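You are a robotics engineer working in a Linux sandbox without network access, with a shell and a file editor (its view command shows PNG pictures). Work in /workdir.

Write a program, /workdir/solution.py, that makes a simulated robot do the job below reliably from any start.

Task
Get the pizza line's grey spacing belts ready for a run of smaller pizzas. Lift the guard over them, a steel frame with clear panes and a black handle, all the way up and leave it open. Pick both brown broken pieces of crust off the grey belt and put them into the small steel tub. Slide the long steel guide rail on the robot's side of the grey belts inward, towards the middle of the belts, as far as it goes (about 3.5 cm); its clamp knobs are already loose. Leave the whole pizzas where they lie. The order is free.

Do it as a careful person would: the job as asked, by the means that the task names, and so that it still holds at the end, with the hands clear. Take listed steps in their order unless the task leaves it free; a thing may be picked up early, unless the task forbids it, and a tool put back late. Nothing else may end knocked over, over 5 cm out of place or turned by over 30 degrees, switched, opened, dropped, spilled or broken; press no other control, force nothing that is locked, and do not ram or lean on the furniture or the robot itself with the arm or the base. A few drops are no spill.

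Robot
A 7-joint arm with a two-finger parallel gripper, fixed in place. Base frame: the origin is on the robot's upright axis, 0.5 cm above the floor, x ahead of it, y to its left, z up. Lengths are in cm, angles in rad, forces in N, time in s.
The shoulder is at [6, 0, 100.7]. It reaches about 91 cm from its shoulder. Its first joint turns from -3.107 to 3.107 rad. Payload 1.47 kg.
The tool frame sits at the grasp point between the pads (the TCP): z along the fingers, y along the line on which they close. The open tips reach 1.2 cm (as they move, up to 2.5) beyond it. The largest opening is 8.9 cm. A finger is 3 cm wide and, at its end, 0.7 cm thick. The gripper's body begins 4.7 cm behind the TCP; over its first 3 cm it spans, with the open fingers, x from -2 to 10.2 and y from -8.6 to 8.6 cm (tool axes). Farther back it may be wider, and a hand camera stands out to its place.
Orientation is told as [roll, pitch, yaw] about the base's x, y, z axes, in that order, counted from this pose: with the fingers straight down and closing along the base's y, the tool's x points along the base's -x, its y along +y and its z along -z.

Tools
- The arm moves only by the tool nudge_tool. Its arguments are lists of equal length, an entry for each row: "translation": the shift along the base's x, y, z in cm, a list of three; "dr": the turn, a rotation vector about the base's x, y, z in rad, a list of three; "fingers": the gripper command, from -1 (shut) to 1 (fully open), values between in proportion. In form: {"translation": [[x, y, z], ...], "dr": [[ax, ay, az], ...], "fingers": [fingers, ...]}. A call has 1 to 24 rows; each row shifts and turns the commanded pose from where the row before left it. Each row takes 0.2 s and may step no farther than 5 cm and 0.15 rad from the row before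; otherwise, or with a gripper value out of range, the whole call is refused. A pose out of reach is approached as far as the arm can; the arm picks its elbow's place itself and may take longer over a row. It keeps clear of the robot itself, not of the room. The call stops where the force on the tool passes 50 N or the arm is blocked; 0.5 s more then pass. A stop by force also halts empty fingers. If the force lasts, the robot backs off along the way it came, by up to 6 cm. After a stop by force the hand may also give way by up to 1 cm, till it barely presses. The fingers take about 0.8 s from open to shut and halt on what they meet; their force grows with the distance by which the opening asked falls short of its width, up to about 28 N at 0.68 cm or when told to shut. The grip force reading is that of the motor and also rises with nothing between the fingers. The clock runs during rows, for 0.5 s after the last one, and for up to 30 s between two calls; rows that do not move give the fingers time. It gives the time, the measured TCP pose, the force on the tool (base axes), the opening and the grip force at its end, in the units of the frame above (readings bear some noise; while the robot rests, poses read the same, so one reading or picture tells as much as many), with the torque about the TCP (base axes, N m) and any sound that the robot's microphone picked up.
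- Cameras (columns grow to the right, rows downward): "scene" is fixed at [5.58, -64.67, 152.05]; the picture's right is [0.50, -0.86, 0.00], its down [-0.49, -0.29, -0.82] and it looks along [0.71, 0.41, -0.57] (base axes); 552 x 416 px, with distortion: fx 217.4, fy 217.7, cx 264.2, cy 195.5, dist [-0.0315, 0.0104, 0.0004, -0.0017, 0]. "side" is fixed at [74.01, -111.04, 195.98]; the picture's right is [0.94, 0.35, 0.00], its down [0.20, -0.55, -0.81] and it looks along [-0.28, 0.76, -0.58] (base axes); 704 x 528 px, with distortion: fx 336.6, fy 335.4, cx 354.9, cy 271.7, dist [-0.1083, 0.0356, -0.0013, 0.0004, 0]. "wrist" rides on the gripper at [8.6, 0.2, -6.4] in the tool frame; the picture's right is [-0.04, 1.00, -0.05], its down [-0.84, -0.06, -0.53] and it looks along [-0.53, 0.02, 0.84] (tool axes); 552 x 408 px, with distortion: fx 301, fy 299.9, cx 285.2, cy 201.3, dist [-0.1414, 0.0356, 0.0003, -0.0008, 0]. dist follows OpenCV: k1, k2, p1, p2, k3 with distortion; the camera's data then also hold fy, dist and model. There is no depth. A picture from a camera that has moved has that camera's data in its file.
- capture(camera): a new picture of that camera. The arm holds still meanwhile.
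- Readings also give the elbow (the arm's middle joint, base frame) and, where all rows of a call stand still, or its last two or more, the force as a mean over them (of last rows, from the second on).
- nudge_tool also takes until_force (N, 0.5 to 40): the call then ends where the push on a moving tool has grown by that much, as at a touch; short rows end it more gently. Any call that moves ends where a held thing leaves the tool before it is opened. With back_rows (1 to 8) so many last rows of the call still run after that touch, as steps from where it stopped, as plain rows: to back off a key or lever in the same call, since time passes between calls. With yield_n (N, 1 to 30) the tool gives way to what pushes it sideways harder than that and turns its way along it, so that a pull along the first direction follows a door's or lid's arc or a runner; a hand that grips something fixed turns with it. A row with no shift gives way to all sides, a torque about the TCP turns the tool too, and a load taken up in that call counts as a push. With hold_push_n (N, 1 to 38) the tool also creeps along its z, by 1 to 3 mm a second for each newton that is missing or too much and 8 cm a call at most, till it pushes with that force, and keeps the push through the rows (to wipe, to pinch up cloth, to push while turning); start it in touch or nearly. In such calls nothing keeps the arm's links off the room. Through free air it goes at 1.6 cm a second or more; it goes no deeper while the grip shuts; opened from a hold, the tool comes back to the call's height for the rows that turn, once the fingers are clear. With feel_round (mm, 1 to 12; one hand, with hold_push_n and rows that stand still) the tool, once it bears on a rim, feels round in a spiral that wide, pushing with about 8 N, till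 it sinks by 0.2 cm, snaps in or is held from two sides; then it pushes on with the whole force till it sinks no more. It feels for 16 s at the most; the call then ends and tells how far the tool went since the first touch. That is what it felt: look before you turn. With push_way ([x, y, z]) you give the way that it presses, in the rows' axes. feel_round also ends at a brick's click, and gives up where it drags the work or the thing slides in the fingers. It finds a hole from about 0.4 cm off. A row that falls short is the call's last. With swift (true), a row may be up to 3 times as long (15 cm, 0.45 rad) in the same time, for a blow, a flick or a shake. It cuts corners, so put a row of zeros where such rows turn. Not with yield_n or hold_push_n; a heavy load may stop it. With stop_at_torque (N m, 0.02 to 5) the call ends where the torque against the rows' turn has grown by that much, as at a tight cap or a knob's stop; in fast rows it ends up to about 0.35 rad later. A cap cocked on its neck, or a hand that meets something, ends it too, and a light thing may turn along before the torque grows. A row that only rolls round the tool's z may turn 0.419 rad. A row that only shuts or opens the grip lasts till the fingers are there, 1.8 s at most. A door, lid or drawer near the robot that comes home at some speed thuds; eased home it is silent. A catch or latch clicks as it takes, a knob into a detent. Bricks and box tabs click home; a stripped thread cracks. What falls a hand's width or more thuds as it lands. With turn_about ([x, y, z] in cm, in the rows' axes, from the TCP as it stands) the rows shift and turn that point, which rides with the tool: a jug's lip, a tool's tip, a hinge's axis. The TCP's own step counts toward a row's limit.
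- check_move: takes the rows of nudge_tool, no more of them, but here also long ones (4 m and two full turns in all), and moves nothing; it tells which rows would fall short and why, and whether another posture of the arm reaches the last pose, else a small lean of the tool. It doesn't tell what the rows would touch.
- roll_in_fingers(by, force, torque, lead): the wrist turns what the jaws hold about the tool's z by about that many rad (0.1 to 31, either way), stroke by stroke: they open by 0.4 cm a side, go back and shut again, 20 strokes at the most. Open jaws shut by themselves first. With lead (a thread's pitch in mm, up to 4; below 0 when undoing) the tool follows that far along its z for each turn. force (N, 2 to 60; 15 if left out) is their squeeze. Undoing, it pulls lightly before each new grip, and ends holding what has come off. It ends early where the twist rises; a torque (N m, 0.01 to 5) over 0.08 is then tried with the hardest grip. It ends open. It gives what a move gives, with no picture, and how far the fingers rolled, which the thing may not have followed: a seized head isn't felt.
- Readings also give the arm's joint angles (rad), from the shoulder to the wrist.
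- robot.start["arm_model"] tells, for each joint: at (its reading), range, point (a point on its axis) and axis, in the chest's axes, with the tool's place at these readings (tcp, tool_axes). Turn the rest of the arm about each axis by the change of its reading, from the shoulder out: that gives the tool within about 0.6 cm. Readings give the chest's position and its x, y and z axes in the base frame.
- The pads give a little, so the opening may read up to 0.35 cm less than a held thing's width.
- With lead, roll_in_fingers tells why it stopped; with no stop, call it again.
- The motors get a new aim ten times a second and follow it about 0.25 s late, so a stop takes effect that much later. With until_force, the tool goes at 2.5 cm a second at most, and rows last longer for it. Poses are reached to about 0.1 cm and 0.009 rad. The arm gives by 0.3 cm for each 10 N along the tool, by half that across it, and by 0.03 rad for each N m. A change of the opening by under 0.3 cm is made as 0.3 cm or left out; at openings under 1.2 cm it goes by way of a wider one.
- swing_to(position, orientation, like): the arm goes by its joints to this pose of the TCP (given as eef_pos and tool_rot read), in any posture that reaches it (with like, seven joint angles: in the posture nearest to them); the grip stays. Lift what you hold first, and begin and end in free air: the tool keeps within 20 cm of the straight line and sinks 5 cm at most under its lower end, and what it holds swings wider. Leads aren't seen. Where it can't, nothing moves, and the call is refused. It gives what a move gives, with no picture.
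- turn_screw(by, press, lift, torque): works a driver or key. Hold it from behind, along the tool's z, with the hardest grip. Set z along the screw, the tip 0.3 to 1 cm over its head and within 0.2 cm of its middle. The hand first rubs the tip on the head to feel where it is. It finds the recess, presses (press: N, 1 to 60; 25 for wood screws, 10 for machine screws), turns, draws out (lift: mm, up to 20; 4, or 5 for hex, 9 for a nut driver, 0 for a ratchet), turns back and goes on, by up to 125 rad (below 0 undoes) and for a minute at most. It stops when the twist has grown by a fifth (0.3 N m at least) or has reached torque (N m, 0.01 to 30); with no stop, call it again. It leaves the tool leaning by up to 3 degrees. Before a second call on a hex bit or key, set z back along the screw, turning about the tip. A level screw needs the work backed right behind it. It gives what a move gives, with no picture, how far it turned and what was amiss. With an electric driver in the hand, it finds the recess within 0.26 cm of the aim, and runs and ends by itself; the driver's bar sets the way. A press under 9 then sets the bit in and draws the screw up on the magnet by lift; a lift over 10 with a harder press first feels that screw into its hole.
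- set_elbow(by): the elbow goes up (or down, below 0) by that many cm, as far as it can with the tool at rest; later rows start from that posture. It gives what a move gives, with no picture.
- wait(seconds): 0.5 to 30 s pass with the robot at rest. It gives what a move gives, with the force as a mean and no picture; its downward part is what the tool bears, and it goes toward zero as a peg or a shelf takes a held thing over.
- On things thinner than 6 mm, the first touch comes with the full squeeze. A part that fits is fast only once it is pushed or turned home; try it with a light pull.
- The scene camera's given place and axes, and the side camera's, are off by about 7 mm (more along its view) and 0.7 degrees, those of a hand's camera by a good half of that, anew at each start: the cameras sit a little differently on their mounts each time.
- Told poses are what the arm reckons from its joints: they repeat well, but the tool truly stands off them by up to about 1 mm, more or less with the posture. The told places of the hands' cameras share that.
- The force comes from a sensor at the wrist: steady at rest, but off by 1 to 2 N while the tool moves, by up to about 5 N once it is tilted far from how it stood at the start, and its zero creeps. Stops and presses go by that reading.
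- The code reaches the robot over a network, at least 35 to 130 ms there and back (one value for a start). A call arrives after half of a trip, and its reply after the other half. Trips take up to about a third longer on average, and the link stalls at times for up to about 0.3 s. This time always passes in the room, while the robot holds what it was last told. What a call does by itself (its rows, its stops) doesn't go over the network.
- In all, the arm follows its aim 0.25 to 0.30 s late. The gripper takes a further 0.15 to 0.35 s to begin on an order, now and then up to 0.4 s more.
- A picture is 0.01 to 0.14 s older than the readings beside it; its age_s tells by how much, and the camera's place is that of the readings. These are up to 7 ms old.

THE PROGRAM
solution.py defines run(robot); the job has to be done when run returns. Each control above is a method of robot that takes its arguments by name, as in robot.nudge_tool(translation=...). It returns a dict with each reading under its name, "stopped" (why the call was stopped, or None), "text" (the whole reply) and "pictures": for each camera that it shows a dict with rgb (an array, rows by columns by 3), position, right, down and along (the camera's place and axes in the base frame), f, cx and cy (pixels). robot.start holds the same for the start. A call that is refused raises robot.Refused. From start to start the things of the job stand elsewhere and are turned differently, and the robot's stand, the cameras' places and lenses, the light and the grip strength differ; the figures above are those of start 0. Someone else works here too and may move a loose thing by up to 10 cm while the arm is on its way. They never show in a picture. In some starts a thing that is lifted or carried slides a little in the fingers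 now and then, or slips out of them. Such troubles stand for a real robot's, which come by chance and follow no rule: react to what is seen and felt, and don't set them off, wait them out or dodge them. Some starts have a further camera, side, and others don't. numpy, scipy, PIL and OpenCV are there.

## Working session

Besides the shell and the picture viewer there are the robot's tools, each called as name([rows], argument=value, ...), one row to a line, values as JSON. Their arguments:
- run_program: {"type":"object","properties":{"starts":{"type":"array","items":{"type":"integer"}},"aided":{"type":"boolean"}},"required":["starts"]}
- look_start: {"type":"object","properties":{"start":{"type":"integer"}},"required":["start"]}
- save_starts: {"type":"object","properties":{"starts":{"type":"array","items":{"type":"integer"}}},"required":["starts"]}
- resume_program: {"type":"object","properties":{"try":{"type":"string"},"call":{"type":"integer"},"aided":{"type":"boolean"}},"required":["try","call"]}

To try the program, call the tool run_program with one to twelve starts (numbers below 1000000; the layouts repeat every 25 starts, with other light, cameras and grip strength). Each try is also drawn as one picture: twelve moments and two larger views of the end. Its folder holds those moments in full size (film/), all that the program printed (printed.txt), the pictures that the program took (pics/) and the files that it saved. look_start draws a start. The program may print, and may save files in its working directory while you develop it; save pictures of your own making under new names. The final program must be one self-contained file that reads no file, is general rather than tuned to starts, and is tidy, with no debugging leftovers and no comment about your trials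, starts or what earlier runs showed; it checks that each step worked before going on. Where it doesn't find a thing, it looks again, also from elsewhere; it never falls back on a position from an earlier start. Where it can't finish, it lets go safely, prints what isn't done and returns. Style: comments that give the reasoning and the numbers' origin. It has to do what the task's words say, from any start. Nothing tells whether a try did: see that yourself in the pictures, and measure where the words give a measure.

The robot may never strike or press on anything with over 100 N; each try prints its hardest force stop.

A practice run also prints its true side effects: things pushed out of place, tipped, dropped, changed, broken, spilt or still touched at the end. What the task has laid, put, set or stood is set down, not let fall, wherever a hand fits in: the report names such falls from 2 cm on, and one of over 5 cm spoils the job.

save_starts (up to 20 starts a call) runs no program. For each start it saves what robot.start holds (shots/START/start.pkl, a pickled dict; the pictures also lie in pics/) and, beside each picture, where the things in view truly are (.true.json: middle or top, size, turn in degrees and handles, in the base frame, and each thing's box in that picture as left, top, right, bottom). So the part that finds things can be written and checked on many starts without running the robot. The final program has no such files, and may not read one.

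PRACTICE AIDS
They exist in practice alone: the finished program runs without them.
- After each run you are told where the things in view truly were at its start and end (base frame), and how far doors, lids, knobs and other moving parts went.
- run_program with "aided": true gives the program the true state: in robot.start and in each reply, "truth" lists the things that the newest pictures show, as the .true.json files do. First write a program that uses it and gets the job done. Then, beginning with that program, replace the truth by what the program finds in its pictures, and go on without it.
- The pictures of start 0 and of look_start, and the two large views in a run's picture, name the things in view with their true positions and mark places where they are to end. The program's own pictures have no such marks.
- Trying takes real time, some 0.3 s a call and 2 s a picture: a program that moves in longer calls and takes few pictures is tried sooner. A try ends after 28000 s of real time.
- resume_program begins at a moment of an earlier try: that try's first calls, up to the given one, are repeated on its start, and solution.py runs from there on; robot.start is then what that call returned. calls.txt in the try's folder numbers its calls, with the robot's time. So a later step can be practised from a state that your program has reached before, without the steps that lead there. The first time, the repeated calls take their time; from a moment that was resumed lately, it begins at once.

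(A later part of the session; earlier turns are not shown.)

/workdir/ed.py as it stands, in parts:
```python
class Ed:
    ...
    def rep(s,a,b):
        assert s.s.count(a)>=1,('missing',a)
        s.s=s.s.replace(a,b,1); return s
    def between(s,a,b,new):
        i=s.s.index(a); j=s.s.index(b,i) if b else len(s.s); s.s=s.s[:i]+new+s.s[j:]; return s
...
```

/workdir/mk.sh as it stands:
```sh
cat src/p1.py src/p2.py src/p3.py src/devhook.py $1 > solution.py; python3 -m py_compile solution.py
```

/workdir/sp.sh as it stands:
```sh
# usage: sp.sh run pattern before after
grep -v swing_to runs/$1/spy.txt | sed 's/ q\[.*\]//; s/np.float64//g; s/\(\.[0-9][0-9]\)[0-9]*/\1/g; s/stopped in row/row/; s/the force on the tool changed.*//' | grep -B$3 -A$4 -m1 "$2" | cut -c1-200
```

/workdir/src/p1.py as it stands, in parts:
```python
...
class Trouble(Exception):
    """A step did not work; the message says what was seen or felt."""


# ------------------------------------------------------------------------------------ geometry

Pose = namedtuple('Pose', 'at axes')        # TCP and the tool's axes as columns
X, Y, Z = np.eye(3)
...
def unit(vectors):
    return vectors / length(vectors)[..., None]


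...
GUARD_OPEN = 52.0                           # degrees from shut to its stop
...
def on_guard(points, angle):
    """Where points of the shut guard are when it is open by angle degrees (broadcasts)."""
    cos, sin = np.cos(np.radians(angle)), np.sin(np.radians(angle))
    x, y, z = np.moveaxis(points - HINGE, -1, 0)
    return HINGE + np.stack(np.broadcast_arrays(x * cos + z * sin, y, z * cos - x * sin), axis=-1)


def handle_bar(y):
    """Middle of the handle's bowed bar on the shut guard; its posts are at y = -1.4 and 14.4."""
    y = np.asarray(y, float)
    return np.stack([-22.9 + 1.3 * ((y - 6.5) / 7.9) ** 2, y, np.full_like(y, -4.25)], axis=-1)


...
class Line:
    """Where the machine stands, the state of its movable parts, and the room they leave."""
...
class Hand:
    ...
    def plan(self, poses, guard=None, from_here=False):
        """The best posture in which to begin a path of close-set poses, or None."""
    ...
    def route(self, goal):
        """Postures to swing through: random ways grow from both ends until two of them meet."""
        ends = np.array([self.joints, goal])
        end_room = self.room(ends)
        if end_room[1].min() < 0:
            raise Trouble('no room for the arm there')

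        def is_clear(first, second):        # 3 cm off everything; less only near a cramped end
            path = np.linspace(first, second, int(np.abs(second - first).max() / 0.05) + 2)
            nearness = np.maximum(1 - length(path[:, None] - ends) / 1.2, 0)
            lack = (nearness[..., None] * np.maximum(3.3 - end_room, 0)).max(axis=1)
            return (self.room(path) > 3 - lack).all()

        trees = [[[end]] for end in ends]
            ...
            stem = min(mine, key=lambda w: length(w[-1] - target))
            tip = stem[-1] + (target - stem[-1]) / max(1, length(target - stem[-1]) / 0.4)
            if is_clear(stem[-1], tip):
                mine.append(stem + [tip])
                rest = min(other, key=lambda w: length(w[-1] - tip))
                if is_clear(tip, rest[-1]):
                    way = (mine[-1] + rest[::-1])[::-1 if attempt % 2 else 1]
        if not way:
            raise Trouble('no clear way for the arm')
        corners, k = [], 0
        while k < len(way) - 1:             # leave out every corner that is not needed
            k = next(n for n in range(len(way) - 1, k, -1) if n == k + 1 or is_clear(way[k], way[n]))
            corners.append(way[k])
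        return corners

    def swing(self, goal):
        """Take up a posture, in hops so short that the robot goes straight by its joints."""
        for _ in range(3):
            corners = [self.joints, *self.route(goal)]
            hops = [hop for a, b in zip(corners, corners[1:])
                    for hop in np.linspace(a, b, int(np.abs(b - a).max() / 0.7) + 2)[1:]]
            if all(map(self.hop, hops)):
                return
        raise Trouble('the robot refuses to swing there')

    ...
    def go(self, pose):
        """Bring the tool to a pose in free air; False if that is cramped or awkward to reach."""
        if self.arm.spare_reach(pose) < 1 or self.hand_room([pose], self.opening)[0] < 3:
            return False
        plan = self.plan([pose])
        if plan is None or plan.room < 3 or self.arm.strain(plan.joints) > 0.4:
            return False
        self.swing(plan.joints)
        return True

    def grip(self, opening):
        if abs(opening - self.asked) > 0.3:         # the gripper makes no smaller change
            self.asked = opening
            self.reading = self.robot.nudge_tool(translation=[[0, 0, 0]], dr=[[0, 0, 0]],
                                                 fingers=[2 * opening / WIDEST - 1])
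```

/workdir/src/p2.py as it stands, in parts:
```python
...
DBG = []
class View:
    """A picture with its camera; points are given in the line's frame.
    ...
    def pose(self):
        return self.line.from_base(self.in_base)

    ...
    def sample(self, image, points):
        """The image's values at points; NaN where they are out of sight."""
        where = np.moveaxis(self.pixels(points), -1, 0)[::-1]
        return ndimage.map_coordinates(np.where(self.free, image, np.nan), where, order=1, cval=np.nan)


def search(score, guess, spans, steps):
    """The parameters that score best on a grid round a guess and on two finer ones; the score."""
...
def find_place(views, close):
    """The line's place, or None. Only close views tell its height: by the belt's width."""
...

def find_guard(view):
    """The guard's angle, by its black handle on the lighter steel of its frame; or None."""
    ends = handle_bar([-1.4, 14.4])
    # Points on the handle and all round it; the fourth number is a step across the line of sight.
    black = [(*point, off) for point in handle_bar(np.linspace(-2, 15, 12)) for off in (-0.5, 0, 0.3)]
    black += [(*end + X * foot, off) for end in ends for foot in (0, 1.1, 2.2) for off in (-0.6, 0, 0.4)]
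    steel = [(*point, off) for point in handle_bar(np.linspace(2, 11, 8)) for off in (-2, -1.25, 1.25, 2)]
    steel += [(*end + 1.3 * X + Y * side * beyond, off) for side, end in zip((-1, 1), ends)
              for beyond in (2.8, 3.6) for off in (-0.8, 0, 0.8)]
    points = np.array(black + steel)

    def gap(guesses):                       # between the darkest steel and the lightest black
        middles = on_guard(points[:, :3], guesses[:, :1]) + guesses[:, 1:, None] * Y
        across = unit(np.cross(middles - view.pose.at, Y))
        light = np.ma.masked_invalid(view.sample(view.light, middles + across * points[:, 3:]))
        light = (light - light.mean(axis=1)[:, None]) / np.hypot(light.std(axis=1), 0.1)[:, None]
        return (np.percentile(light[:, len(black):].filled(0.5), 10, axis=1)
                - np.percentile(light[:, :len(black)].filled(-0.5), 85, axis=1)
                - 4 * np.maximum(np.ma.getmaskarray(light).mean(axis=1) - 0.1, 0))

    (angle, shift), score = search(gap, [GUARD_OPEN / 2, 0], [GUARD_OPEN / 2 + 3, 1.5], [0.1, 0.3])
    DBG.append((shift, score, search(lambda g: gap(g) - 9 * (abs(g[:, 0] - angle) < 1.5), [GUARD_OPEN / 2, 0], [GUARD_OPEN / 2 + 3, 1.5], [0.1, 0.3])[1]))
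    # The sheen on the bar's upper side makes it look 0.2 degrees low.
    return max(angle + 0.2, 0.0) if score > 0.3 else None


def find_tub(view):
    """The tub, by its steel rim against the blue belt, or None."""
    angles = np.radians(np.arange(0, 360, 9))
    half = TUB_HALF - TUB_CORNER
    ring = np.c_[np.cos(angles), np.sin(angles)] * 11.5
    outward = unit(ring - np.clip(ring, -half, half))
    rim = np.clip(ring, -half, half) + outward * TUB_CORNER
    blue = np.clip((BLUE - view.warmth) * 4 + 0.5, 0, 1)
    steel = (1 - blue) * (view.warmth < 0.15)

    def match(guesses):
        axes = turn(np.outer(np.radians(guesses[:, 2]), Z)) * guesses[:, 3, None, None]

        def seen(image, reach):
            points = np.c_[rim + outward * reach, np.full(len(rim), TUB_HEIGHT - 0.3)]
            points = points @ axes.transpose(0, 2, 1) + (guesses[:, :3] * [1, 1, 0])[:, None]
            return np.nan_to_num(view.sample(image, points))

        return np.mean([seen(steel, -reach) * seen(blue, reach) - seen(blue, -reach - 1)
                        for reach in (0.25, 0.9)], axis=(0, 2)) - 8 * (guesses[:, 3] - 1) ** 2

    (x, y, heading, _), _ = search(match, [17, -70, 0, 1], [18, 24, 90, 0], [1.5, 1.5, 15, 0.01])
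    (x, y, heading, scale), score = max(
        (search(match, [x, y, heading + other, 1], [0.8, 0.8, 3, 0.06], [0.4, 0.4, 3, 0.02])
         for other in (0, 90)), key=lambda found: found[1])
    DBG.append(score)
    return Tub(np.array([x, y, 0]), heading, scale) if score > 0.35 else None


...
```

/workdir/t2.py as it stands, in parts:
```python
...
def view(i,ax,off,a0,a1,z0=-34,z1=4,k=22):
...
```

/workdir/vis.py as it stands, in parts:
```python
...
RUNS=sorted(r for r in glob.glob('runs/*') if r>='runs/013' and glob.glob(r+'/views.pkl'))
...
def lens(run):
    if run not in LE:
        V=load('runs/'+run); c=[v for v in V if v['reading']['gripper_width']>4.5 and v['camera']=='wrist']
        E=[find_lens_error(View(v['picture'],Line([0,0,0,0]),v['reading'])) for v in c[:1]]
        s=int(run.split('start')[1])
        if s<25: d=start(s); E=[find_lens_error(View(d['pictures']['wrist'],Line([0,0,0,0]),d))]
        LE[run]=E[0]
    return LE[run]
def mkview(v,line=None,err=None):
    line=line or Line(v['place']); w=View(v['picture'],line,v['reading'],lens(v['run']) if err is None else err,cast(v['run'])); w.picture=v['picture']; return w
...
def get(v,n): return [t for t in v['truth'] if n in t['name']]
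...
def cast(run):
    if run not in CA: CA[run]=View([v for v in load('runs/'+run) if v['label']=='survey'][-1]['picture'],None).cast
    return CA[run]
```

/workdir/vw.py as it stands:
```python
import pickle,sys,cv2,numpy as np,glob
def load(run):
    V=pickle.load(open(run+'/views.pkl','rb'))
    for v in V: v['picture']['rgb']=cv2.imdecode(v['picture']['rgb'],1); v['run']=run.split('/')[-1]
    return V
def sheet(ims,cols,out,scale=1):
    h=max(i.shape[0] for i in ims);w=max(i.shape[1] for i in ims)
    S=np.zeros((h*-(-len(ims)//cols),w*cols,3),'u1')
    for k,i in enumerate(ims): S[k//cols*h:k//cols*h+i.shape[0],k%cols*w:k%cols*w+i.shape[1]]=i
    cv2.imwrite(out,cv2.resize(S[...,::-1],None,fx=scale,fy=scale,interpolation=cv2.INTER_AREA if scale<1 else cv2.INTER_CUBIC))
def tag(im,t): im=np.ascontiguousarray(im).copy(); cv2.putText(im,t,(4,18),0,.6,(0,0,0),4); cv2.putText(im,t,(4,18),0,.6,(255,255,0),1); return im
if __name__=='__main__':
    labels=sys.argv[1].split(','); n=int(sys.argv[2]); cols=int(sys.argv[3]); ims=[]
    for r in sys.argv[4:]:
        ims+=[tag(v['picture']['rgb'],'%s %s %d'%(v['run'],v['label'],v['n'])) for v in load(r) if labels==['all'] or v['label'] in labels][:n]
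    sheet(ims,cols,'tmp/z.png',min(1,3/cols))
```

View /workdir/tmp/z.png

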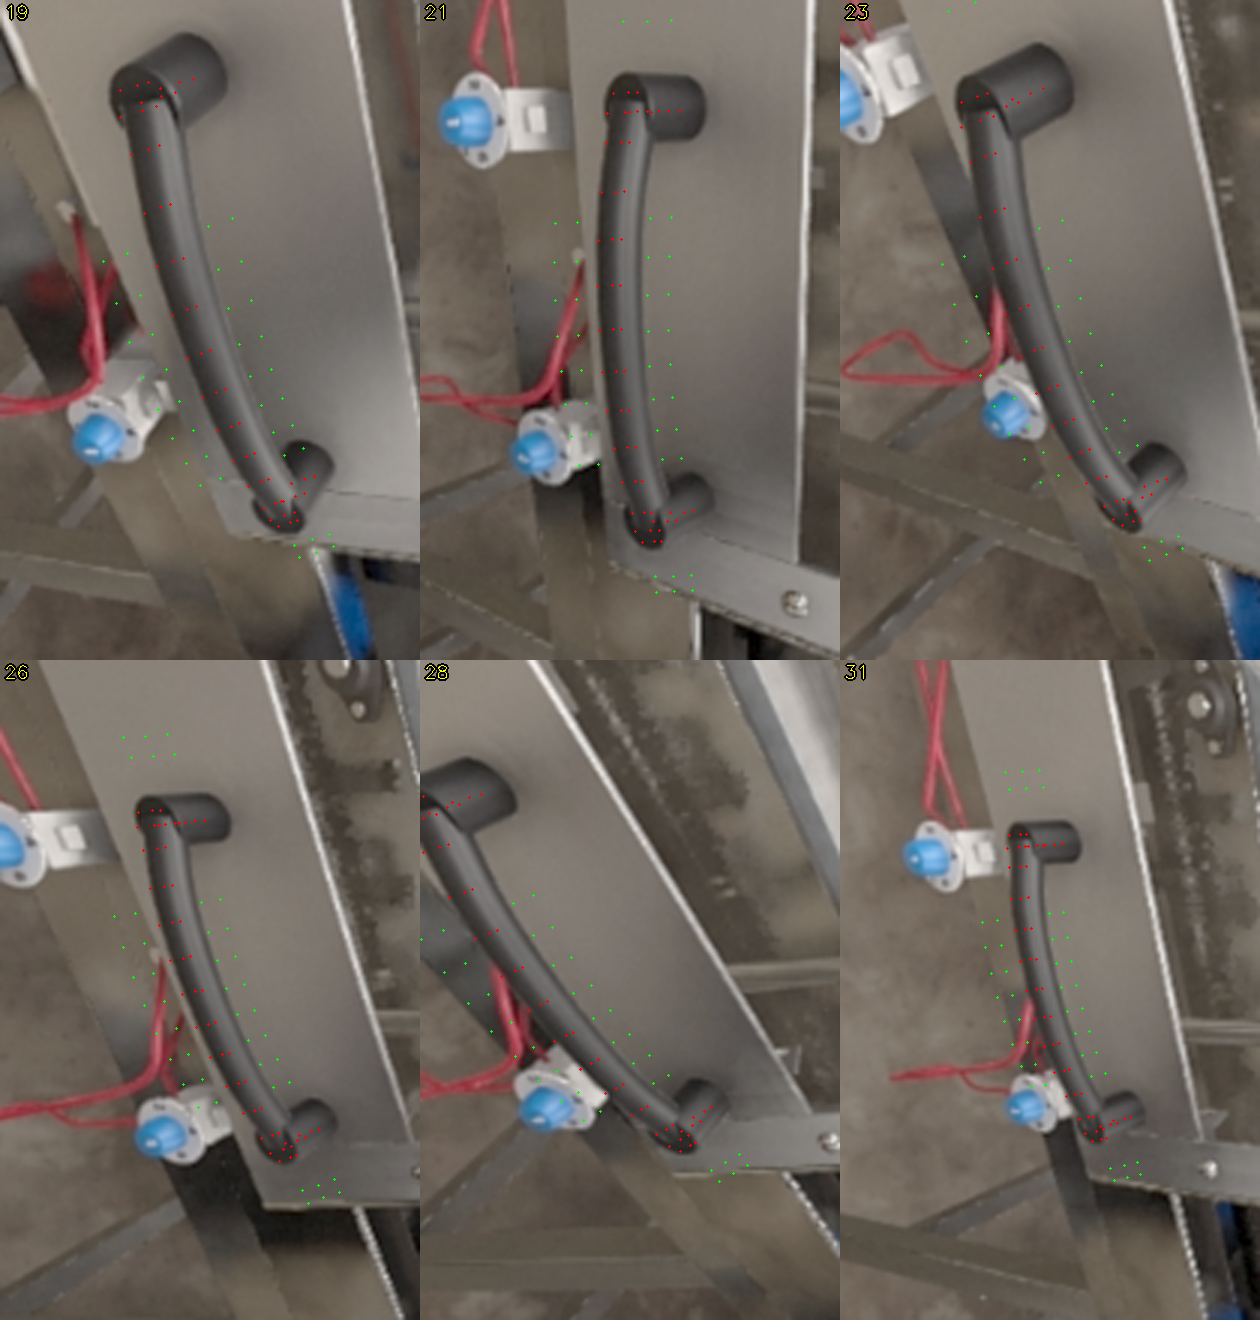

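```bash
cd /workdir && cat > t42.py <<'EOF'
from vis import *
import os
# cache of guard views: picture, reading, used place, lens error, cast, true angle
out=[]
for r in RUNS:
    V=load(r); G=[v for v in V if v['label']=='guard']
    S=[v for v in V if v['label']=='survey']
    if not G or not S: continue
    if r<'runs/017':
        p=find_place([mkview(v) for v in S],True)
    else: p=V[-1]['used']
    if p is None: print('no place',r); continue
    if '419' in r: G=[v for v in G if v['n']<60 and not 33<v['n']<50]
    for v in G:
        if v['truth']: a=get(v,'guard')[0]['now']
        elif '419' in r: a=0
        else: a=find_guard(mkview(v,Line(p)))
        if a is None: print('unknown',r,v['n']); continue
        out.append(dict(picture=v['picture'],reading=v['reading'],place=p,lens=lens(v['run']),cast=cast(v['run']),angle=a,name=v['run']+'/%d'%v['n'],true=bool(v['truth'])))
pickle.dump(out,open('tmp/guards.pkl','wb')); print(len(out),np.histogram([o['angle'] for o in out],[-1,1,15,40,50,60])[0])
EOF
OMP_NUM_THREADS=1 python3 t42.py
```

```text
131 [31 23  0  0 77]
```

```bash
cd /workdir && cat > t43.py <<'EOF'
from vis import *
G=pickle.load(open('tmp/guards.pkl','rb'))
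def gv(g): return View(g['picture'],Line(g['place']),g['reading'],g['lens'],g['cast'])
if __name__=='__main__':
    # mean profiles across the bar and the posts at the true angle
    offs=np.arange(-2,2.01,.2); R={}
    for g in G:
        w=gv(g)
        for nm,P,d in (('bar',handle_bar(np.linspace(2,11,8)),Y),('post',handle_bar([-1.4,14.4])+X*1.7,X)):
            m=on_guard(P,g['angle']); dd=on_guard(P+d,g['angle'])-m; a=unit(np.cross(m-w.pose.at,dd))
            l=w.sample(w.light,m[:,None]+a[:,None]*offs[:,None]); l=np.nanmean(l,0); R.setdefault((nm,g['angle']>30,'419' in g['name']),[]).append(l-l.mean())
    print(offs)
    for k in sorted(R): print(k,'\n',np.nanmean(R[k],0),'\n',np.nanstd(R[k],0))
    ims=[tag((255*(g['picture']['rgb']/255.)**.7).astype('u1'),g['name']+' %.0f'%g['angle']) for g in G[3::8]][:16]; sheet(ims,4,'tmp/z.png',.7)
EOF
OMP_NUM_THREADS=1 python3 t43.py 2>&1 | grep -v Warn
```

```text
  l=w.sample(w.light,m[:,None]+a[:,None]*offs[:,None]); l=np.nanmean(l,0); R.setdefault((nm,g['angle']>30,'419' in g['name']),[]).append(l-l.mean())
[-2.  -1.8 -1.6 -1.4 -1.2 -1.  -0.8 -0.6 -0.4 -0.2 -0.   0.2  0.4  0.6  0.8  1.   1.2  1.4  1.6  1.8  2. ]
('bar', False, False) 
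 [ 0.29  0.3   0.29  0.27  0.16 -0.07 -0.54 -0.84 -0.86 -0.65 -0.37 -0.11  0.05  0.14  0.2   0.23  0.26  0.29  0.31  0.32  0.34] 
 [0.06 0.06 0.06 0.09 0.34 0.49 0.52 0.4  0.28 0.35 0.36 0.29 0.19 0.14 0.15 0.15 0.16 0.15 0.15 0.15 0.14]
('bar', False, True) 
 [ 0.17  0.18  0.19  0.17  0.14  0.13  0.14  0.02 -0.48 -0.71 -0.53 -0.22  0.04  0.13  0.04 -0.07  0.09  0.14  0.14  0.15  0.15] 
 [0.07 0.08 0.08 0.06 0.06 0.05 0.05 0.07 0.11 0.06 0.06 0.04 0.04 0.06 0.08 0.08 0.02 0.08 0.09 0.09 0.08]
('bar', True, False) 
 [ 0.54  0.45  0.41  0.38  0.32  0.12 -0.35 -0.78 -0.93 -0.89 -0.73 -0.45 -0.12  0.24  0.43  0.34  0.26  0.22  0.2   0.18  0.17] 
 [0.14 0.1  0.08 0.12 0.24 0.38 0.42 0.3  0.16 0.2  0.28 0.33 0.37 0.35 0.26 0.17 0.18 0.17 0.17 0.16 0.17]
('post', False, False) 
 [ 0.33  0.33  0.33  0.22  0.08 -0.07 -0.2  -0.26 -0.3  -0.3  -0.3  -0.28 -0.27 -0.25 -0.22 -0.1   0.07  0.18  0.28  0.34  0.37] 
 [0.32 0.27 0.18 0.25 0.27 0.28 0.28 0.26 0.25 0.26 0.28 0.28 0.24 0.24 0.29 0.3  0.25 0.23 0.21 0.21 0.21]
('post', False, True) 
 [ 0.23  0.23  0.21  0.16  0.04 -0.11 -0.31 -0.39 -0.25 -0.11 -0.04 -0.03 -0.07 -0.13 -0.14 -0.16 -0.08  0.16  0.23  0.27  0.3 ] 
 [0.12 0.11 0.13 0.16 0.21 0.24 0.16 0.13 0.13 0.14 0.13 0.12 0.1  0.08 0.1  0.09 0.07 0.1  0.1  0.11 0.11]
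('post', True, False) 
 [ 0.85  0.86  0.85  0.75  0.56  0.26 -0.08 -0.37 -0.61 -0.8  -0.88 -0.91 -0.89 -0.82 -0.64 -0.41 -0.1   0.24  0.52  0.75  0.89] 
 [0.13 0.12 0.18 0.29 0.47 0.61 0.66 0.62 0.44 0.25 0.15 0.12 0.2  0.25 0.38 0.51 0.58 0.61 0.52 0.36 0.22]
```

View /workdir/tmp/z.png

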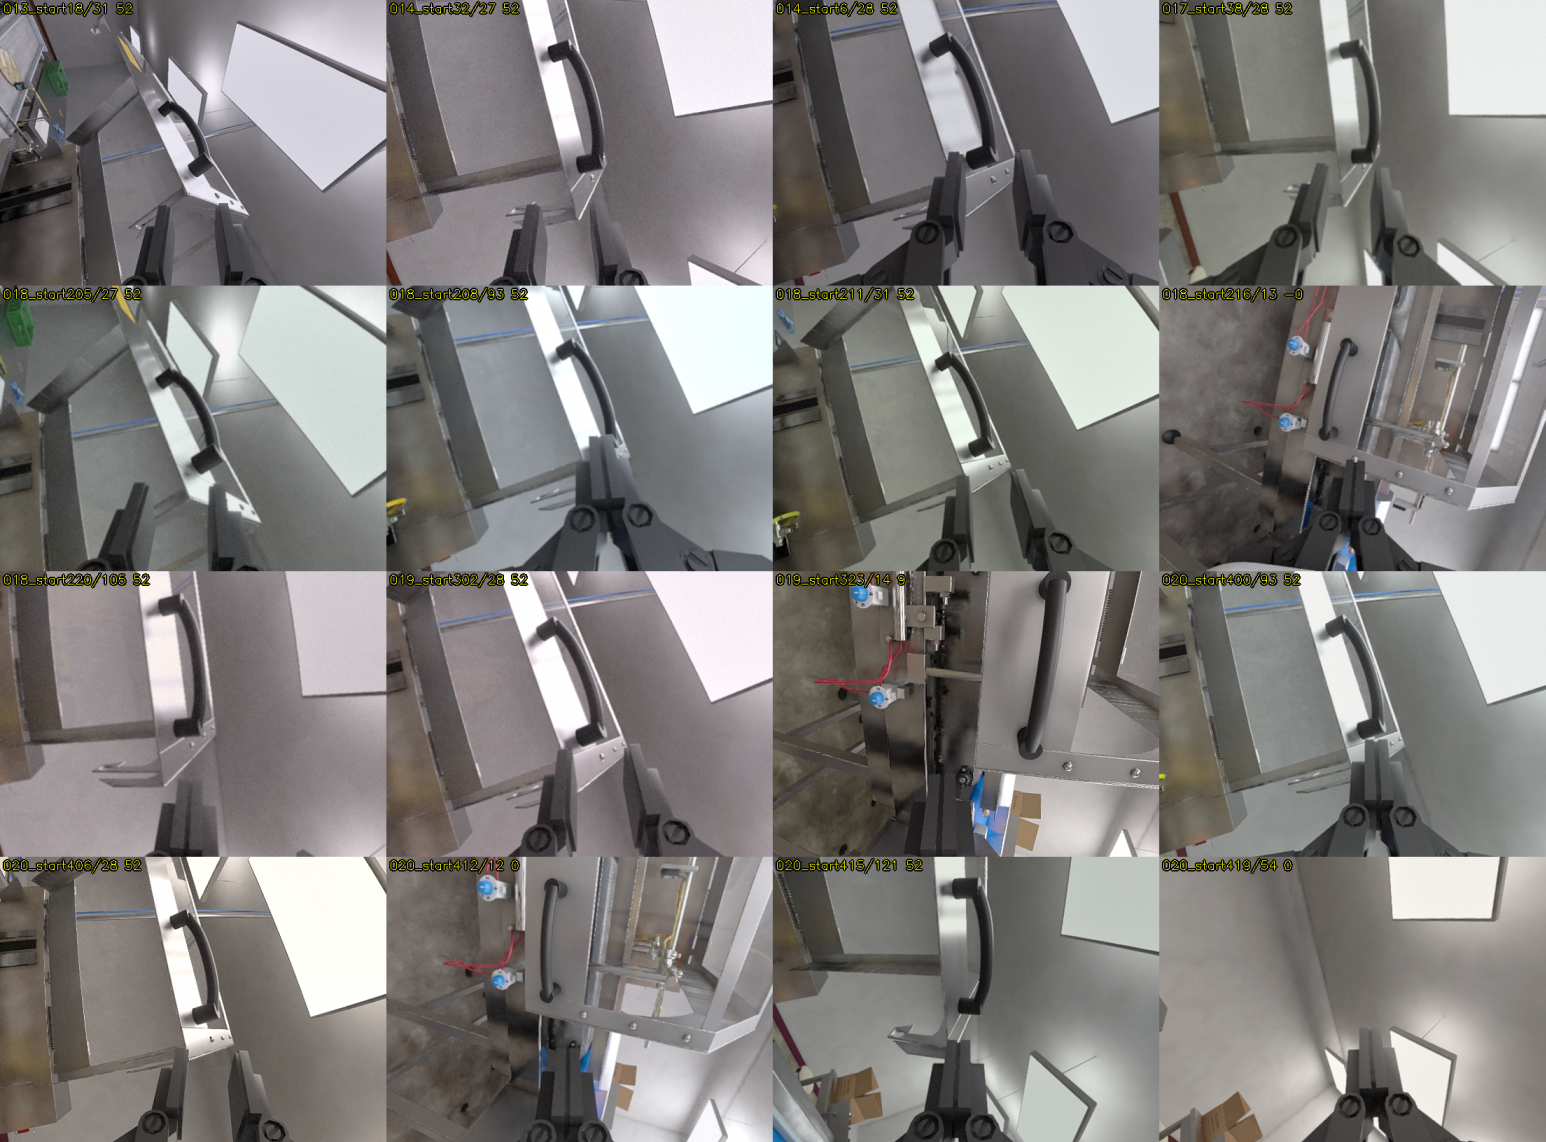

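```bash
cd /workdir && cat > t44.py <<'EOF'
from t43 import *
import warnings; warnings.simplefilter('ignore')
def make(view,var):
    ys=np.linspace(0.5,12.5,13); bar=handle_bar(ys); ends=handle_bar([-1.4,14.4])
    # rows: dark point, off, light point 1, off, light point 2, off
    T=[]
    for p in bar:
        for o in (-0.6,-0.25): T.append([(*p,o),(*p,-1.3),(*p,1.25)])
    nb=len(T)
    for s,e in zip((-1,1),ends):
        for f in var['feet']:
            for o in var['offs']:
                T.append([(*e+X*f,o),(*e+1.3*X+Y*s*var['b'][0],o),(*e+1.3*X+Y*s*var['b'][1],o)])
    T=np.array(T); ne=(len(T)-nb)//2
    def sc(g):
        m=on_guard(T[...,:3],g[:,:1,None])+g[:,1,None,None,None]*Y
        l=view.sample(view.light,m+unit(np.cross(m-view.pose.at,Y))*T[...,3:])
        s=np.nan_to_num(np.tanh(var['k']*(l[...,1:].min(-1)-l[...,0])))
        return var['f'](s[:,:nb],s[:,nb:nb+ne],s[:,nb+ne:])
    return sc
M=lambda a:a.mean(1)
base=dict(feet=(0,1.1,2.2),offs=(-0.8,-0.2),b=(2.8,3.6),k=3)
VAR={'mean':dict(base,f=lambda b,e,f:M(np.hstack([b,e,f]))),
     'meanstd':dict(base,f=lambda b,e,f:M(np.hstack([b,e,f]))-.5*np.hstack([b,e,f]).std(1)),
     'meanstd5':dict(base,k=5,f=lambda b,e,f:M(np.hstack([b,e,f]))-.5*np.hstack([b,e,f]).std(1)),
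     'mean6':dict(base,k=6,f=lambda b,e,f:M(np.hstack([b,e,f]))),
     'p20':dict(base,f=lambda b,e,f:np.percentile(np.hstack([b,e,f]),20,axis=1)),
     'min3':dict(base,f=lambda b,e,f:np.minimum(M(b),(M(b)+M(e)+M(f))/3))}
if __name__=='__main__':
  for nm in sys.argv[1:]:
    R=[]
    for g in G:
        w=gv(g); sc=make(w,VAR[nm])
        (a,s),t=search(sc,[g['angle'],0],[1,1.5],[.1,.3])
        (fa,_),f=search(lambda q:sc(q)-9*(abs(q[:,0]-g['angle'])<1),[26,0],[29,1.5],[.1,.3])
        R.append((t,f,a-g['angle'],s,fa))
    R=np.array(R); vis=np.array([not('419' in g['name'] and int(g['name'].split('/')[1])>50) for g in G]); tr=vis&np.array([g['true'] for g in G])
    print(nm,'true',np.percentile(R[vis,0],(0,2,5,20,50)),'false',np.percentile(R[:,1],(50,80,95,98,100)),'err',np.percentile(R[tr,2],(0,5,50,95,100)))
    print('   low',[(G[k]['name'][9:],round(R[k,0],2)) for k in np.argsort(np.where(vis,R[:,0],9))[:5]])
    print('   high',[(G[k]['name'][9:],round(R[k,1],2),round(R[k,4]-G[k]['angle'],1)) for k in np.argsort(-R[:,1])[:4]])
EOF
export OMP_NUM_THREADS=1; (python3 t44.py mean meanstd meanstd5 > tmp/a.txt & python3 t44.py mean6 p20 min3 > tmp/b.txt; wait); cat tmp/a.txt tmp/b.txt | sed 's/np.float64//g'
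```

```text
mean true [0.36 0.53 0.71 0.84 0.89] false [0.46 0.58 0.76 0.83 0.86] err [-0.78 -0.38  0.    0.42  0.52]
   low [('419/23', (0.36)), ('44/20', (0.49)), ('419/28', (0.53)), ('44/18', (0.54)), ('411/15', (0.68))]
   high [('0/15', (0.86), (6.7)), ('18/13', (0.85), (7.2)), ('44/36', (0.83), (1.0)), ('44/108', (0.83), (1.0))]
meanstd true [0.08 0.26 0.47 0.65 0.77] false [0.28 0.39 0.57 0.66 0.76] err [-0.82 -0.41  0.    0.41  0.52]
   low [('419/23', (0.08)), ('44/20', (0.19)), ('44/18', (0.23)), ('419/28', (0.29)), ('44/19', (0.44))]
   high [('0/15', (0.76), (6.7)), ('18/13', (0.76), (7.2)), ('419/26', (0.67), (1.0)), ('44/36', (0.65), (1.0))]
meanstd5 true [0.1  0.29 0.5  0.66 0.79] false [0.37 0.52 0.65 0.72 0.87] err [-0.88 -0.43  0.    0.4   0.56]
   low [('419/23', (0.1)), ('44/20', (0.21)), ('44/18', (0.26)), ('419/28', (0.33)), ('411/15', (0.45))]
   high [('18/13', (0.87), (7.2)), ('0/15', (0.85), (6.7)), ('419/26', (0.75), (1.0)), ('419/31', (0.71), (1.0))]
mean6 true [0.44 0.59 0.74 0.84 0.92] false [0.62 0.71 0.84 0.89 0.95] err [-0.87 -0.41  0.    0.41  0.56]
   low [('419/23', (0.44)), ('44/20', (0.54)), ('44/18', (0.59)), ('419/28', (0.6)), ('411/15', (0.68))]
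   high [('18/13', (0.95), (7.2)), ('0/15', (0.95), (6.7)), ('419/26', (0.9), (1.0)), ('419/31', (0.88), (1.0))]
p20 true [0.   0.   0.11 0.96 0.99] false [0.11 0.36 0.66 0.82 0.97] err [-0.74 -0.4  -0.02  0.41  0.53]
   low [('44/20', (0.0)), ('44/18', (0.0)), ('419/28', (0.0)), ('302/14', (0.0)), ('411/15', (0.0))]
   high [('44/36', (0.97), (1.0)), ('44/108', (0.96), (1.0)), ('0/15', (0.84), (6.7)), ('1/15', (0.8), (6.2))]
min3 true [0.33 0.35 0.49 0.66 0.83] false [0.39 0.48 0.64 0.76 0.84] err [-0.53 -0.42 -0.    0.39  0.54]
   low [('411/15', (0.33)), ('302/14', (0.33)), ('419/23', (0.35)), ('44/20', (0.36)), ('44/18', (0.37))]
   high [('18/13', (0.84), (7.2)), ('0/15', (0.82), (6.7)), ('419/26', (0.8), (1.0)), ('419/31', (0.73), (1.1))]
```

```bash
cd /workdir && cat > t45.py <<'EOF'
from t43 import *
import warnings; warnings.simplefilter('ignore')
def make(view,v):
    ends = handle_bar([-1.4, 14.4])
    black = [(*point, off) for point in handle_bar(np.linspace(-2, 15, 12)) for off in v['bo']]
    black += [(*end + X * foot, off) for end in ends for foot in (0, 1.1, 2.2) for off in v['po']]
    steel = [(*point, off) for point in handle_bar(np.linspace(2, 11, 8)) for off in v['so']]
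    steel += [(*end + 1.3 * X + Y * side * beyond, off) for side, end in zip((-1, 1), ends)
              for beyond in v['b'] for off in (-0.8, 0, 0.8)]
    points = np.array(black + steel)
    def gap(guesses):
        middles = on_guard(points[:, :3], guesses[:, :1]) + guesses[:, 1:, None] * Y
        across = unit(np.cross(middles - view.pose.at, Y))
        light = np.ma.masked_invalid(view.sample(view.light, middles + across * points[:, 3:]))
        light = (light - light.mean(axis=1)[:, None]) / np.hypot(light.std(axis=1), 0.1)[:, None]
        return (np.percentile(light[:, len(black):].filled(0.5), v['p'][0], axis=1)
                - np.percentile(light[:, :len(black)].filled(-0.5), v['p'][1], axis=1)
                - 4 * np.maximum(np.ma.getmaskarray(light).mean(axis=1) - 0.1, 0))
    return gap
old=dict(bo=(-.5,0,.3),po=(-.6,0,.4),so=(-2,-1.25,1.25,2),b=(2.8,3.6),p=(10,85))
VAR=dict(old=old,
  low=dict(old,bo=(-.55,-.3,-.05),po=(-.8,-.4)),
  low2=dict(old,bo=(-.55,-.3,-.05),po=(-.8,-.4),p=(15,80)),
  low3=dict(old,bo=(-.55,-.2),po=(-.8,-.4),p=(12,85)),
  low4=dict(old,bo=(-.55,-.2),po=(-.8,-.4,.4),p=(15,80)),
  old2=dict(old,p=(15,70)),
  )
def ev(make,var,nm):
    R=[]
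    for g in G:
        w=gv(g); sc=make(w,var)
        (a,s),t=search(sc,[g['angle'],0],[1,1.5],[.1,.3])
        (fa,_),f=search(lambda q:sc(q)-9*(abs(q[:,0]-g['angle'])<1.5),[26,0],[29,1.5],[.1,.3])
        R.append((t,f,a-g['angle'],s,fa))
    R=np.array(R); vis=np.array([not('419' in g['name'] and int(g['name'].split('/')[1])>50) for g in G]); tr=vis&np.array([g['true'] for g in G])
    print(nm,'true',np.percentile(R[vis,0],(0,2,5,20,50)),'false',np.percentile(R[:,1],(50,80,95,98,100)),'err',np.percentile(R[tr,2],(0,5,50,95,100)))
    print('   low',[(G[k]['name'][9:],round(R[k,0],2)) for k in np.argsort(np.where(vis,R[:,0],9))[:8]])
    print('   high',[(G[k]['name'][9:],round(R[k,1],2),round(R[k,4]-G[k]['angle'],1)) for k in np.argsort(-R[:,1])[:4]])
    return R
if __name__=='__main__':
  for nm in sys.argv[1:]: ev(make,VAR[nm],nm)
EOF
export OMP_NUM_THREADS=1; (python3 t45.py old low low2 > tmp/a.txt & python3 t45.py low3 low4 old2 > tmp/b.txt; wait); cat tmp/a.txt tmp/b.txt | sed 's/np.float64//g'
```

```text
old true [-0.51 -0.22  0.11  0.66  0.89] false [-0.17 -0.09  0.05  0.22  0.49] err [-0.99 -0.64 -0.23  0.1   0.48]
   low [('44/20', (-0.51)), ('419/23', (-0.34)), ('419/31', (-0.26)), ('44/18', (-0.18)), ('419/28', (-0.05)), ('419/19', (-0.03)), ('419/26', (0.01)), ('207/102', (0.29))]
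   high [('4/15', (0.49), (7.2)), ('0/30', (0.32), (-11.3)), ('6/14', (0.3), (5.7)), ('44/36', (0.16), (-6.0))]
low true [0.   0.12 0.51 0.98 1.19] false [-0.16 -0.04  0.24  0.39  0.66] err [-0.83 -0.43 -0.04  0.37  0.67]
   low [('419/28', (0.0)), ('419/31', (0.09)), ('44/20', (0.1)), ('419/23', (0.14)), ('419/26', (0.4)), ('207/102', (0.49)), ('208/93', (0.5)), ('419/19', (0.52))]
   high [('220/16', (0.66), (5.5)), ('221/14', (0.55), (5.5)), ('4/15', (0.44), (7.2)), ('0/30', (0.36), (-11.3))]
low2 true [0.25 0.46 0.63 1.08 1.31] false [-0.03  0.22  0.47  0.56  0.8 ] err [-0.82 -0.44 -0.04  0.35  0.63]
   low [('419/23', (0.25)), ('419/28', (0.27)), ('419/31', (0.41)), ('208/93', (0.5)), ('207/102', (0.51)), ('44/20', (0.56)), ('419/26', (0.59)), ('419/19', (0.7))]
   high [('220/16', (0.8), (5.5)), ('221/14', (0.7), (5.5)), ('322/13', (0.6), (5.1)), ('0/30', (0.53), (-11.3))]
low3 true [0.12 0.34 0.66 1.06 1.31] false [-0.14 -0.03  0.32  0.48  0.61] err [-0.76 -0.4   0.04  0.48  0.68]
   low [('419/28', (0.12)), ('419/23', (0.28)), ('44/20', (0.3)), ('207/102', (0.38)), ('208/93', (0.38)), ('419/31', (0.42)), ('419/26', (0.62)), ('0/30', (0.71))]
   high [('216/13', (0.61), (5.3)), ('322/13', (0.54), (5.1)), ('221/14', (0.49), (5.5)), ('4/15', (0.46), (7.2))]
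low4 true [0.27 0.36 0.69 1.07 1.3 ] false [-0.05  0.15  0.36  0.49  0.56] err [-0.76 -0.38  0.08  0.5   0.6 ]
   low [('419/23', (0.27)), ('419/28', (0.27)), ('208/93', (0.34)), ('44/20', (0.37)), ('419/31', (0.45)), ('207/102', (0.47)), ('419/26', (0.68)), ('419/19', (0.72))]
   high [('4/15', (0.56), (7.2)), ('0/30', (0.53), (-11.3)), ('44/108', (0.51), (-5.4)), ('44/36', (0.48), (-5.8))]
old2 true [0.21 0.31 0.54 0.97 1.22] false [0.16 0.34 0.54 0.67 0.8 ] err [-0.94 -0.77 -0.26  0.14  0.58]
   low [('44/20', (0.21)), ('419/23', (0.25)), ('419/31', (0.3)), ('208/93', (0.32)), ('207/102', (0.35)), ('419/28', (0.4)), ('419/26', (0.51)), ('419/19', (0.59))]
   high [('205/13', (0.8), (2.9)), ('1/15', (0.79), (6.1)), ('44/108', (0.7), (-5.9)), ('322/13', (0.64), (-1.5))]
```

```bash
cd /workdir && cat > t46.py <<'EOF'
from t45 import *
def make(view,v):
    ends = handle_bar([-1.4, 14.4])
    black = [(*point, off) for point in handle_bar(np.linspace(-2, 15, 12)) for off in v['bo']]
    black += [(*end + X * foot, off) for end in ends for foot in v['feet'] for off in v['po']]
    steel = [(*point, off) for point in handle_bar(np.linspace(2, 11, v['n'])) for off in v['so']]
    steel += [(*end + v['bx'] * X + Y * side * beyond, off) for side, end in zip((-1, 1), ends)
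              for beyond in v['b'] for off in v['eo']]
    steel += [(*end + 2.6 * X, off) for end in ends for off in v['ao']]
    points = np.array(black + steel)
    def gap(guesses):
        middles = on_guard(points[:, :3], guesses[:, :1]) + guesses[:, 1:, None] * Y
        across = unit(np.cross(middles - view.pose.at, Y))
        light = np.ma.masked_invalid(view.sample(view.light, middles + across * points[:, 3:]))
        light = (light - light.mean(axis=1)[:, None]) / np.hypot(light.std(axis=1), 0.1)[:, None]
        return (np.percentile(light[:, len(black):].filled(0.5), v['p'][0], axis=1)
                - np.percentile(light[:, :len(black)].filled(-0.5), v['p'][1], axis=1)
                - 4 * np.maximum(np.ma.getmaskarray(light).mean(axis=1) - v['m'], 0))
    return gap
b=dict(bo=(-.55,-.2),po=(-.8,-.4,.4),feet=(0,1.1,2.2),so=(-2,-1.25,1.25,2),n=8,b=(2.8,3.6),bx=1.3,eo=(-.8,0,.8),ao=(),p=(15,80),m=.1)
VAR=dict(a=dict(b,so=(-1.2,1.25,2),ao=(1.8,2.4)),
 b=dict(b,so=(-1.2,1.25,2),ao=(1.8,2.4),bx=2,b=(2.6,3.2),p=(12,85)),
 c=dict(b,so=(-1.2,1.25,2,2.8),ao=(1.8,2.4),p=(12,85)),
 d=dict(b,so=(-1.2,1.25,2,2.8),ao=(1.8,2.4),p=(12,80),bo=(-.55,-.25,.05),po=(-.9,-.4,.5)),
 e=dict(b,so=(-1.2,1.25,2),ao=(1.8,2.4),p=(10,80),po=(-.9,-.4,.5),eo=(-.8,-.3,.3),m=.15),
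 f=dict(b,so=(-1.2,1.25,2),ao=(1.8,2.4),p=(10,85),po=(-1,-.5,.9),eo=(-.8,-.3,.3),m=.15))
for nm in sys.argv[1:]:
    R=ev(make,VAR[nm],nm); print('   margin',np.sort(R[:,0]-R[:,1])[:9])
EOF
export OMP_NUM_THREADS=1; (python3 t46.py a b c > tmp/a.txt & python3 t46.py d e f > tmp/b.txt; wait); cat tmp/a.txt tmp/b.txt | sed 's/np.float64//g'
```

```text
a true [0.32 0.38 0.71 1.01 1.2 ] false [-0.07  0.16  0.37  0.47  0.61] err [-0.76 -0.4   0.03  0.5   0.59]
   low [('419/23', (0.32)), ('207/102', (0.35)), ('419/31', (0.38)), ('208/93', (0.38)), ('419/28', (0.56)), ('44/20', (0.57)), ('0/30', (0.71)), ('419/26', (0.71))]
   high [('4/15', (0.61), (7.0)), ('18/13', (0.55), (7.2)), ('322/13', (0.51), (12.3)), ('0/15', (0.44), (6.6))]
   margin [-2.45 -2.3  -2.17  0.03  0.29  0.34  0.38  0.46  0.47]
b true [0.01 0.31 0.48 0.9  1.08] false [-0.16 -0.03  0.16  0.26  0.31] err [-0.69 -0.35  0.03  0.51  0.68]
   low [('419/23', (0.01)), ('419/31', (0.1)), ('207/102', (0.3)), ('419/28', (0.31)), ('208/93', (0.32)), ('44/20', (0.39)), ('419/26', (0.43)), ('44/18', (0.57))]
   high [('4/15', (0.31), (6.9)), ('216/13', (0.31), (7.0)), ('322/13', (0.29), (12.3)), ('32/13', (0.25), (7.4))]
   margin [-2.39 -2.21 -1.99  0.    0.24  0.28  0.34  0.39  0.42]
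c true [0.04 0.41 0.57 0.95 1.15] false [-0.13 -0.01  0.16  0.22  0.3 ] err [-0.69 -0.31  0.03  0.51  0.67]
   low [('419/23', (0.04)), ('419/31', (0.24)), ('207/102', (0.39)), ('208/93', (0.43)), ('44/20', (0.45)), ('419/26', (0.48)), ('419/28', (0.52)), ('0/30', (0.66))]
   high [('400/14', (0.3), (-4.5)), ('210/13', (0.26), (-7.7)), ('4/15', (0.24), (7.0)), ('313/13', (0.21), (7.8))]
   margin [-2.44 -2.25 -2.1   0.02  0.16  0.32  0.45  0.47  0.5 ]
d true [-0.05  0.36  0.51  0.95  1.13] false [-0.06  0.04  0.23  0.31  0.58] err [-0.87 -0.5  -0.14  0.27  0.37]
   low [('419/23', (-0.05)), ('419/31', (0.21)), ('419/26', (0.35)), ('44/20', (0.37)), ('419/28', (0.39)), ('207/102', (0.48)), ('208/93', (0.49)), ('419/19', (0.55))]
   high [('18/13', (0.58), (7.1)), ('0/15', (0.5), (6.6)), ('0/13', (0.38), (-4.2)), ('6/14', (0.26), (5.7))]
   margin [-2.39 -2.25 -2.13 -0.07 -0.04  0.3   0.31  0.37  0.45]
e true [0.15 0.5  0.64 0.93 1.08] false [-0.13  0.02  0.24  0.28  0.52] err [-0.81 -0.41  0.06  0.47  0.58]
   low [('419/23', (0.15)), ('419/31', (0.28)), ('44/20', (0.5)), ('207/102', (0.5)), ('208/93', (0.52)), ('419/26', (0.57)), ('419/28', (0.58)), ('302/142', (0.74))]
   high [('4/15', (0.52), (7.0)), ('323/137', (0.34), (-12.3)), ('322/13', (0.28), (12.4)), ('6/14', (0.28), (5.7))]
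   margin [-2.22 -1.87 -1.86  0.27  0.41  0.43  0.43  0.48  0.58]
f true [-0.25  0.36  0.52  0.83  0.99] false [-0.2  -0.06  0.08  0.17  0.47] err [-0.8  -0.36  0.03  0.48  0.67]
   low [('419/23', (-0.25)), ('419/31', (0.15)), ('44/20', (0.21)), ('419/19', (0.49)), ('419/28', (0.49)), ('207/102', (0.52)), ('208/93', (0.52)), ('44/18', (0.52))]
   high [('4/15', (0.47), (7.0)), ('6/14', (0.28), (5.7)), ('216/13', (0.19), (7.1)), ('44/36', (0.16), (-5.7))]
   margin [-2.21 -1.84 -1.82  0.07  0.31  0.57  0.58  0.59  0.6 ]
```

```bash
cd /workdir && cat ed.py && python3 - <<'EOF'
from ed import Ed
with Ed('src/p2.py') as e:
    e.between('def find_guard(view):','def find_tub(view):','''def find_guard(view):
    """The guard's angle, by its black handle on the lighter steel of its frame; or None."""
    # Points on the handle and all round it; the fourth number is a step up across the line of
    # sight. Of the bar only the shaded half counts: its top may shine as brightly as the steel.
    black = [(*point, up) for point in handle_bar(np.linspace(-2, 15, 12)) for up in (-0.55, -0.2)]
    steel = [(*point, up) for point in handle_bar(np.linspace(2, 11, 8))
             for up in (-1.2, 1.25, 2, 2.8)]
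    for side, post in zip((-1, 1), handle_bar([-1.4, 14.4])):
        black += [(*post + X * foot, up) for foot in (0, 1.1, 2.2) for up in (-0.8, -0.4, 0.4)]
        steel += [(*post + X * 2.6, up) for up in (1.8, 2.4)]
        steel += [(*post + X * 1.3 + Y * side * beyond, up)
                  for beyond in (2.8, 3.6) for up in (-0.8, 0, 0.8)]
    points = np.array(black + steel)

    def gap(guesses):                       # between the darkest steel and the lightest black
        middles = on_guard(points[:, :3], guesses[:, :1]) + guesses[:, 1:, None] * Y
        across = unit(np.cross(middles - view.pose.at, Y))
        light = np.ma.masked_invalid(view.sample(view.light, middles + across * points[:, 3:]))
        light = (light - light.mean(axis=1)[:, None]) / np.hypot(light.std(axis=1), 0.1)[:, None]
        hidden = np.ma.getmaskarray(light).mean(axis=1)
        return (np.percentile(light[:, len(black):].filled(0.5), 12, axis=1)
                - np.percentile(light[:, :len(black)].filled(-0.5), 85, axis=1)
                - 4 * np.maximum(hidden - 0.15, 0))

    (angle, shift), score = search(gap, [GUARD_OPEN / 2, 0], [GUARD_OPEN / 2 + 3, 1.5], [0.1, 0.3])
    DBG.append((shift, score))
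    # The handle scores about 1.1; the dark edges of the panes and of the machine 0.3 at most.
    return max(angle, 0.0) if score > 0.35 else None


''')
with Ed('src/p1.py') as e:
    e.rep('''    """A step did not work; the message says what was seen or felt."""
''','''    """A step did not work; the message says what was seen or felt."""


class NoWay(Trouble):
    """The arm cannot get to a posture; it has touched nothing."""
''')
    e.rep("raise Trouble('no room for the arm there')","raise NoWay('no room for the arm there')")
    e.rep("raise Trouble('no clear way for the arm')","raise NoWay('no clear way for the arm')")
    e.rep("raise Trouble('the robot refuses to swing there')","raise NoWay('the robot refuses to swing there')")
    e.rep('''        self.swing(plan.joints)
        return True

    def grip''','''        try:
            self.swing(plan.joints)
        except NoWay:
            return False
        return True

    def grip''')
EOF
grep -c "def find_tub" src/p2.py
cat > t47.py <<'EOF'
from t43 import *
R=[]
for g in G:
    a=find_guard(gv(g)); R.append((DBG[-1][1],np.nan if a is None else a-g['angle']))
    if a is None or abs(a-g['angle'])>.6 or DBG[-1][1]<.6: print(g['name'],g['angle'],a,DBG[-1][1])
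R=np.array(R); print(np.nanpercentile(R,(0,5,50,95,100),axis=0).T)
EOF
OMP_NUM_THREADS=1 python3 t47.py
```

```text
class Ed:
    def __init__(s,f): s.f=f; s.s=open(f).read()
    def rep(s,a,b):
        assert s.s.count(a)>=1,('missing',a)
        s.s=s.s.replace(a,b,1); return s
    def between(s,a,b,new):
        i=s.s.index(a); j=s.s.index(b,i) if b else len(s.s); s.s=s.s[:i]+new+s.s[j:]; return s
    def __enter__(s): return s
    def __exit__(s,t,*a):
        if t is None: open(s.f,'w').write(s.s)
1
017_start44/20 -0.0 0.1444444444444899 0.44692213300129024
017_start44/36 52.0 52.66666666666746 1.3323972544054568
017_start44/108 52.0 52.6111111111119 1.3420064119314987
018_start207/102 52.0 52.322222222223004 0.5859852189674098
020_start419/23 0 None 0.0426929495903865
020_start419/26 0 0.5555555555556053 0.47720116109819366
020_start419/28 0 0.36666666666671355 0.5485992840552648
020_start419/31 0 None 0.24344623190691303
020_start419/51 0 None -0.3499690444081805
020_start419/54 0 None -0.15895740168679298
020_start419/56 0 None -0.37120925679885225
[[-0.37  0.51  1.15  1.48  1.65]
 [-0.43 -0.26  0.07  0.47  0.67]]
```

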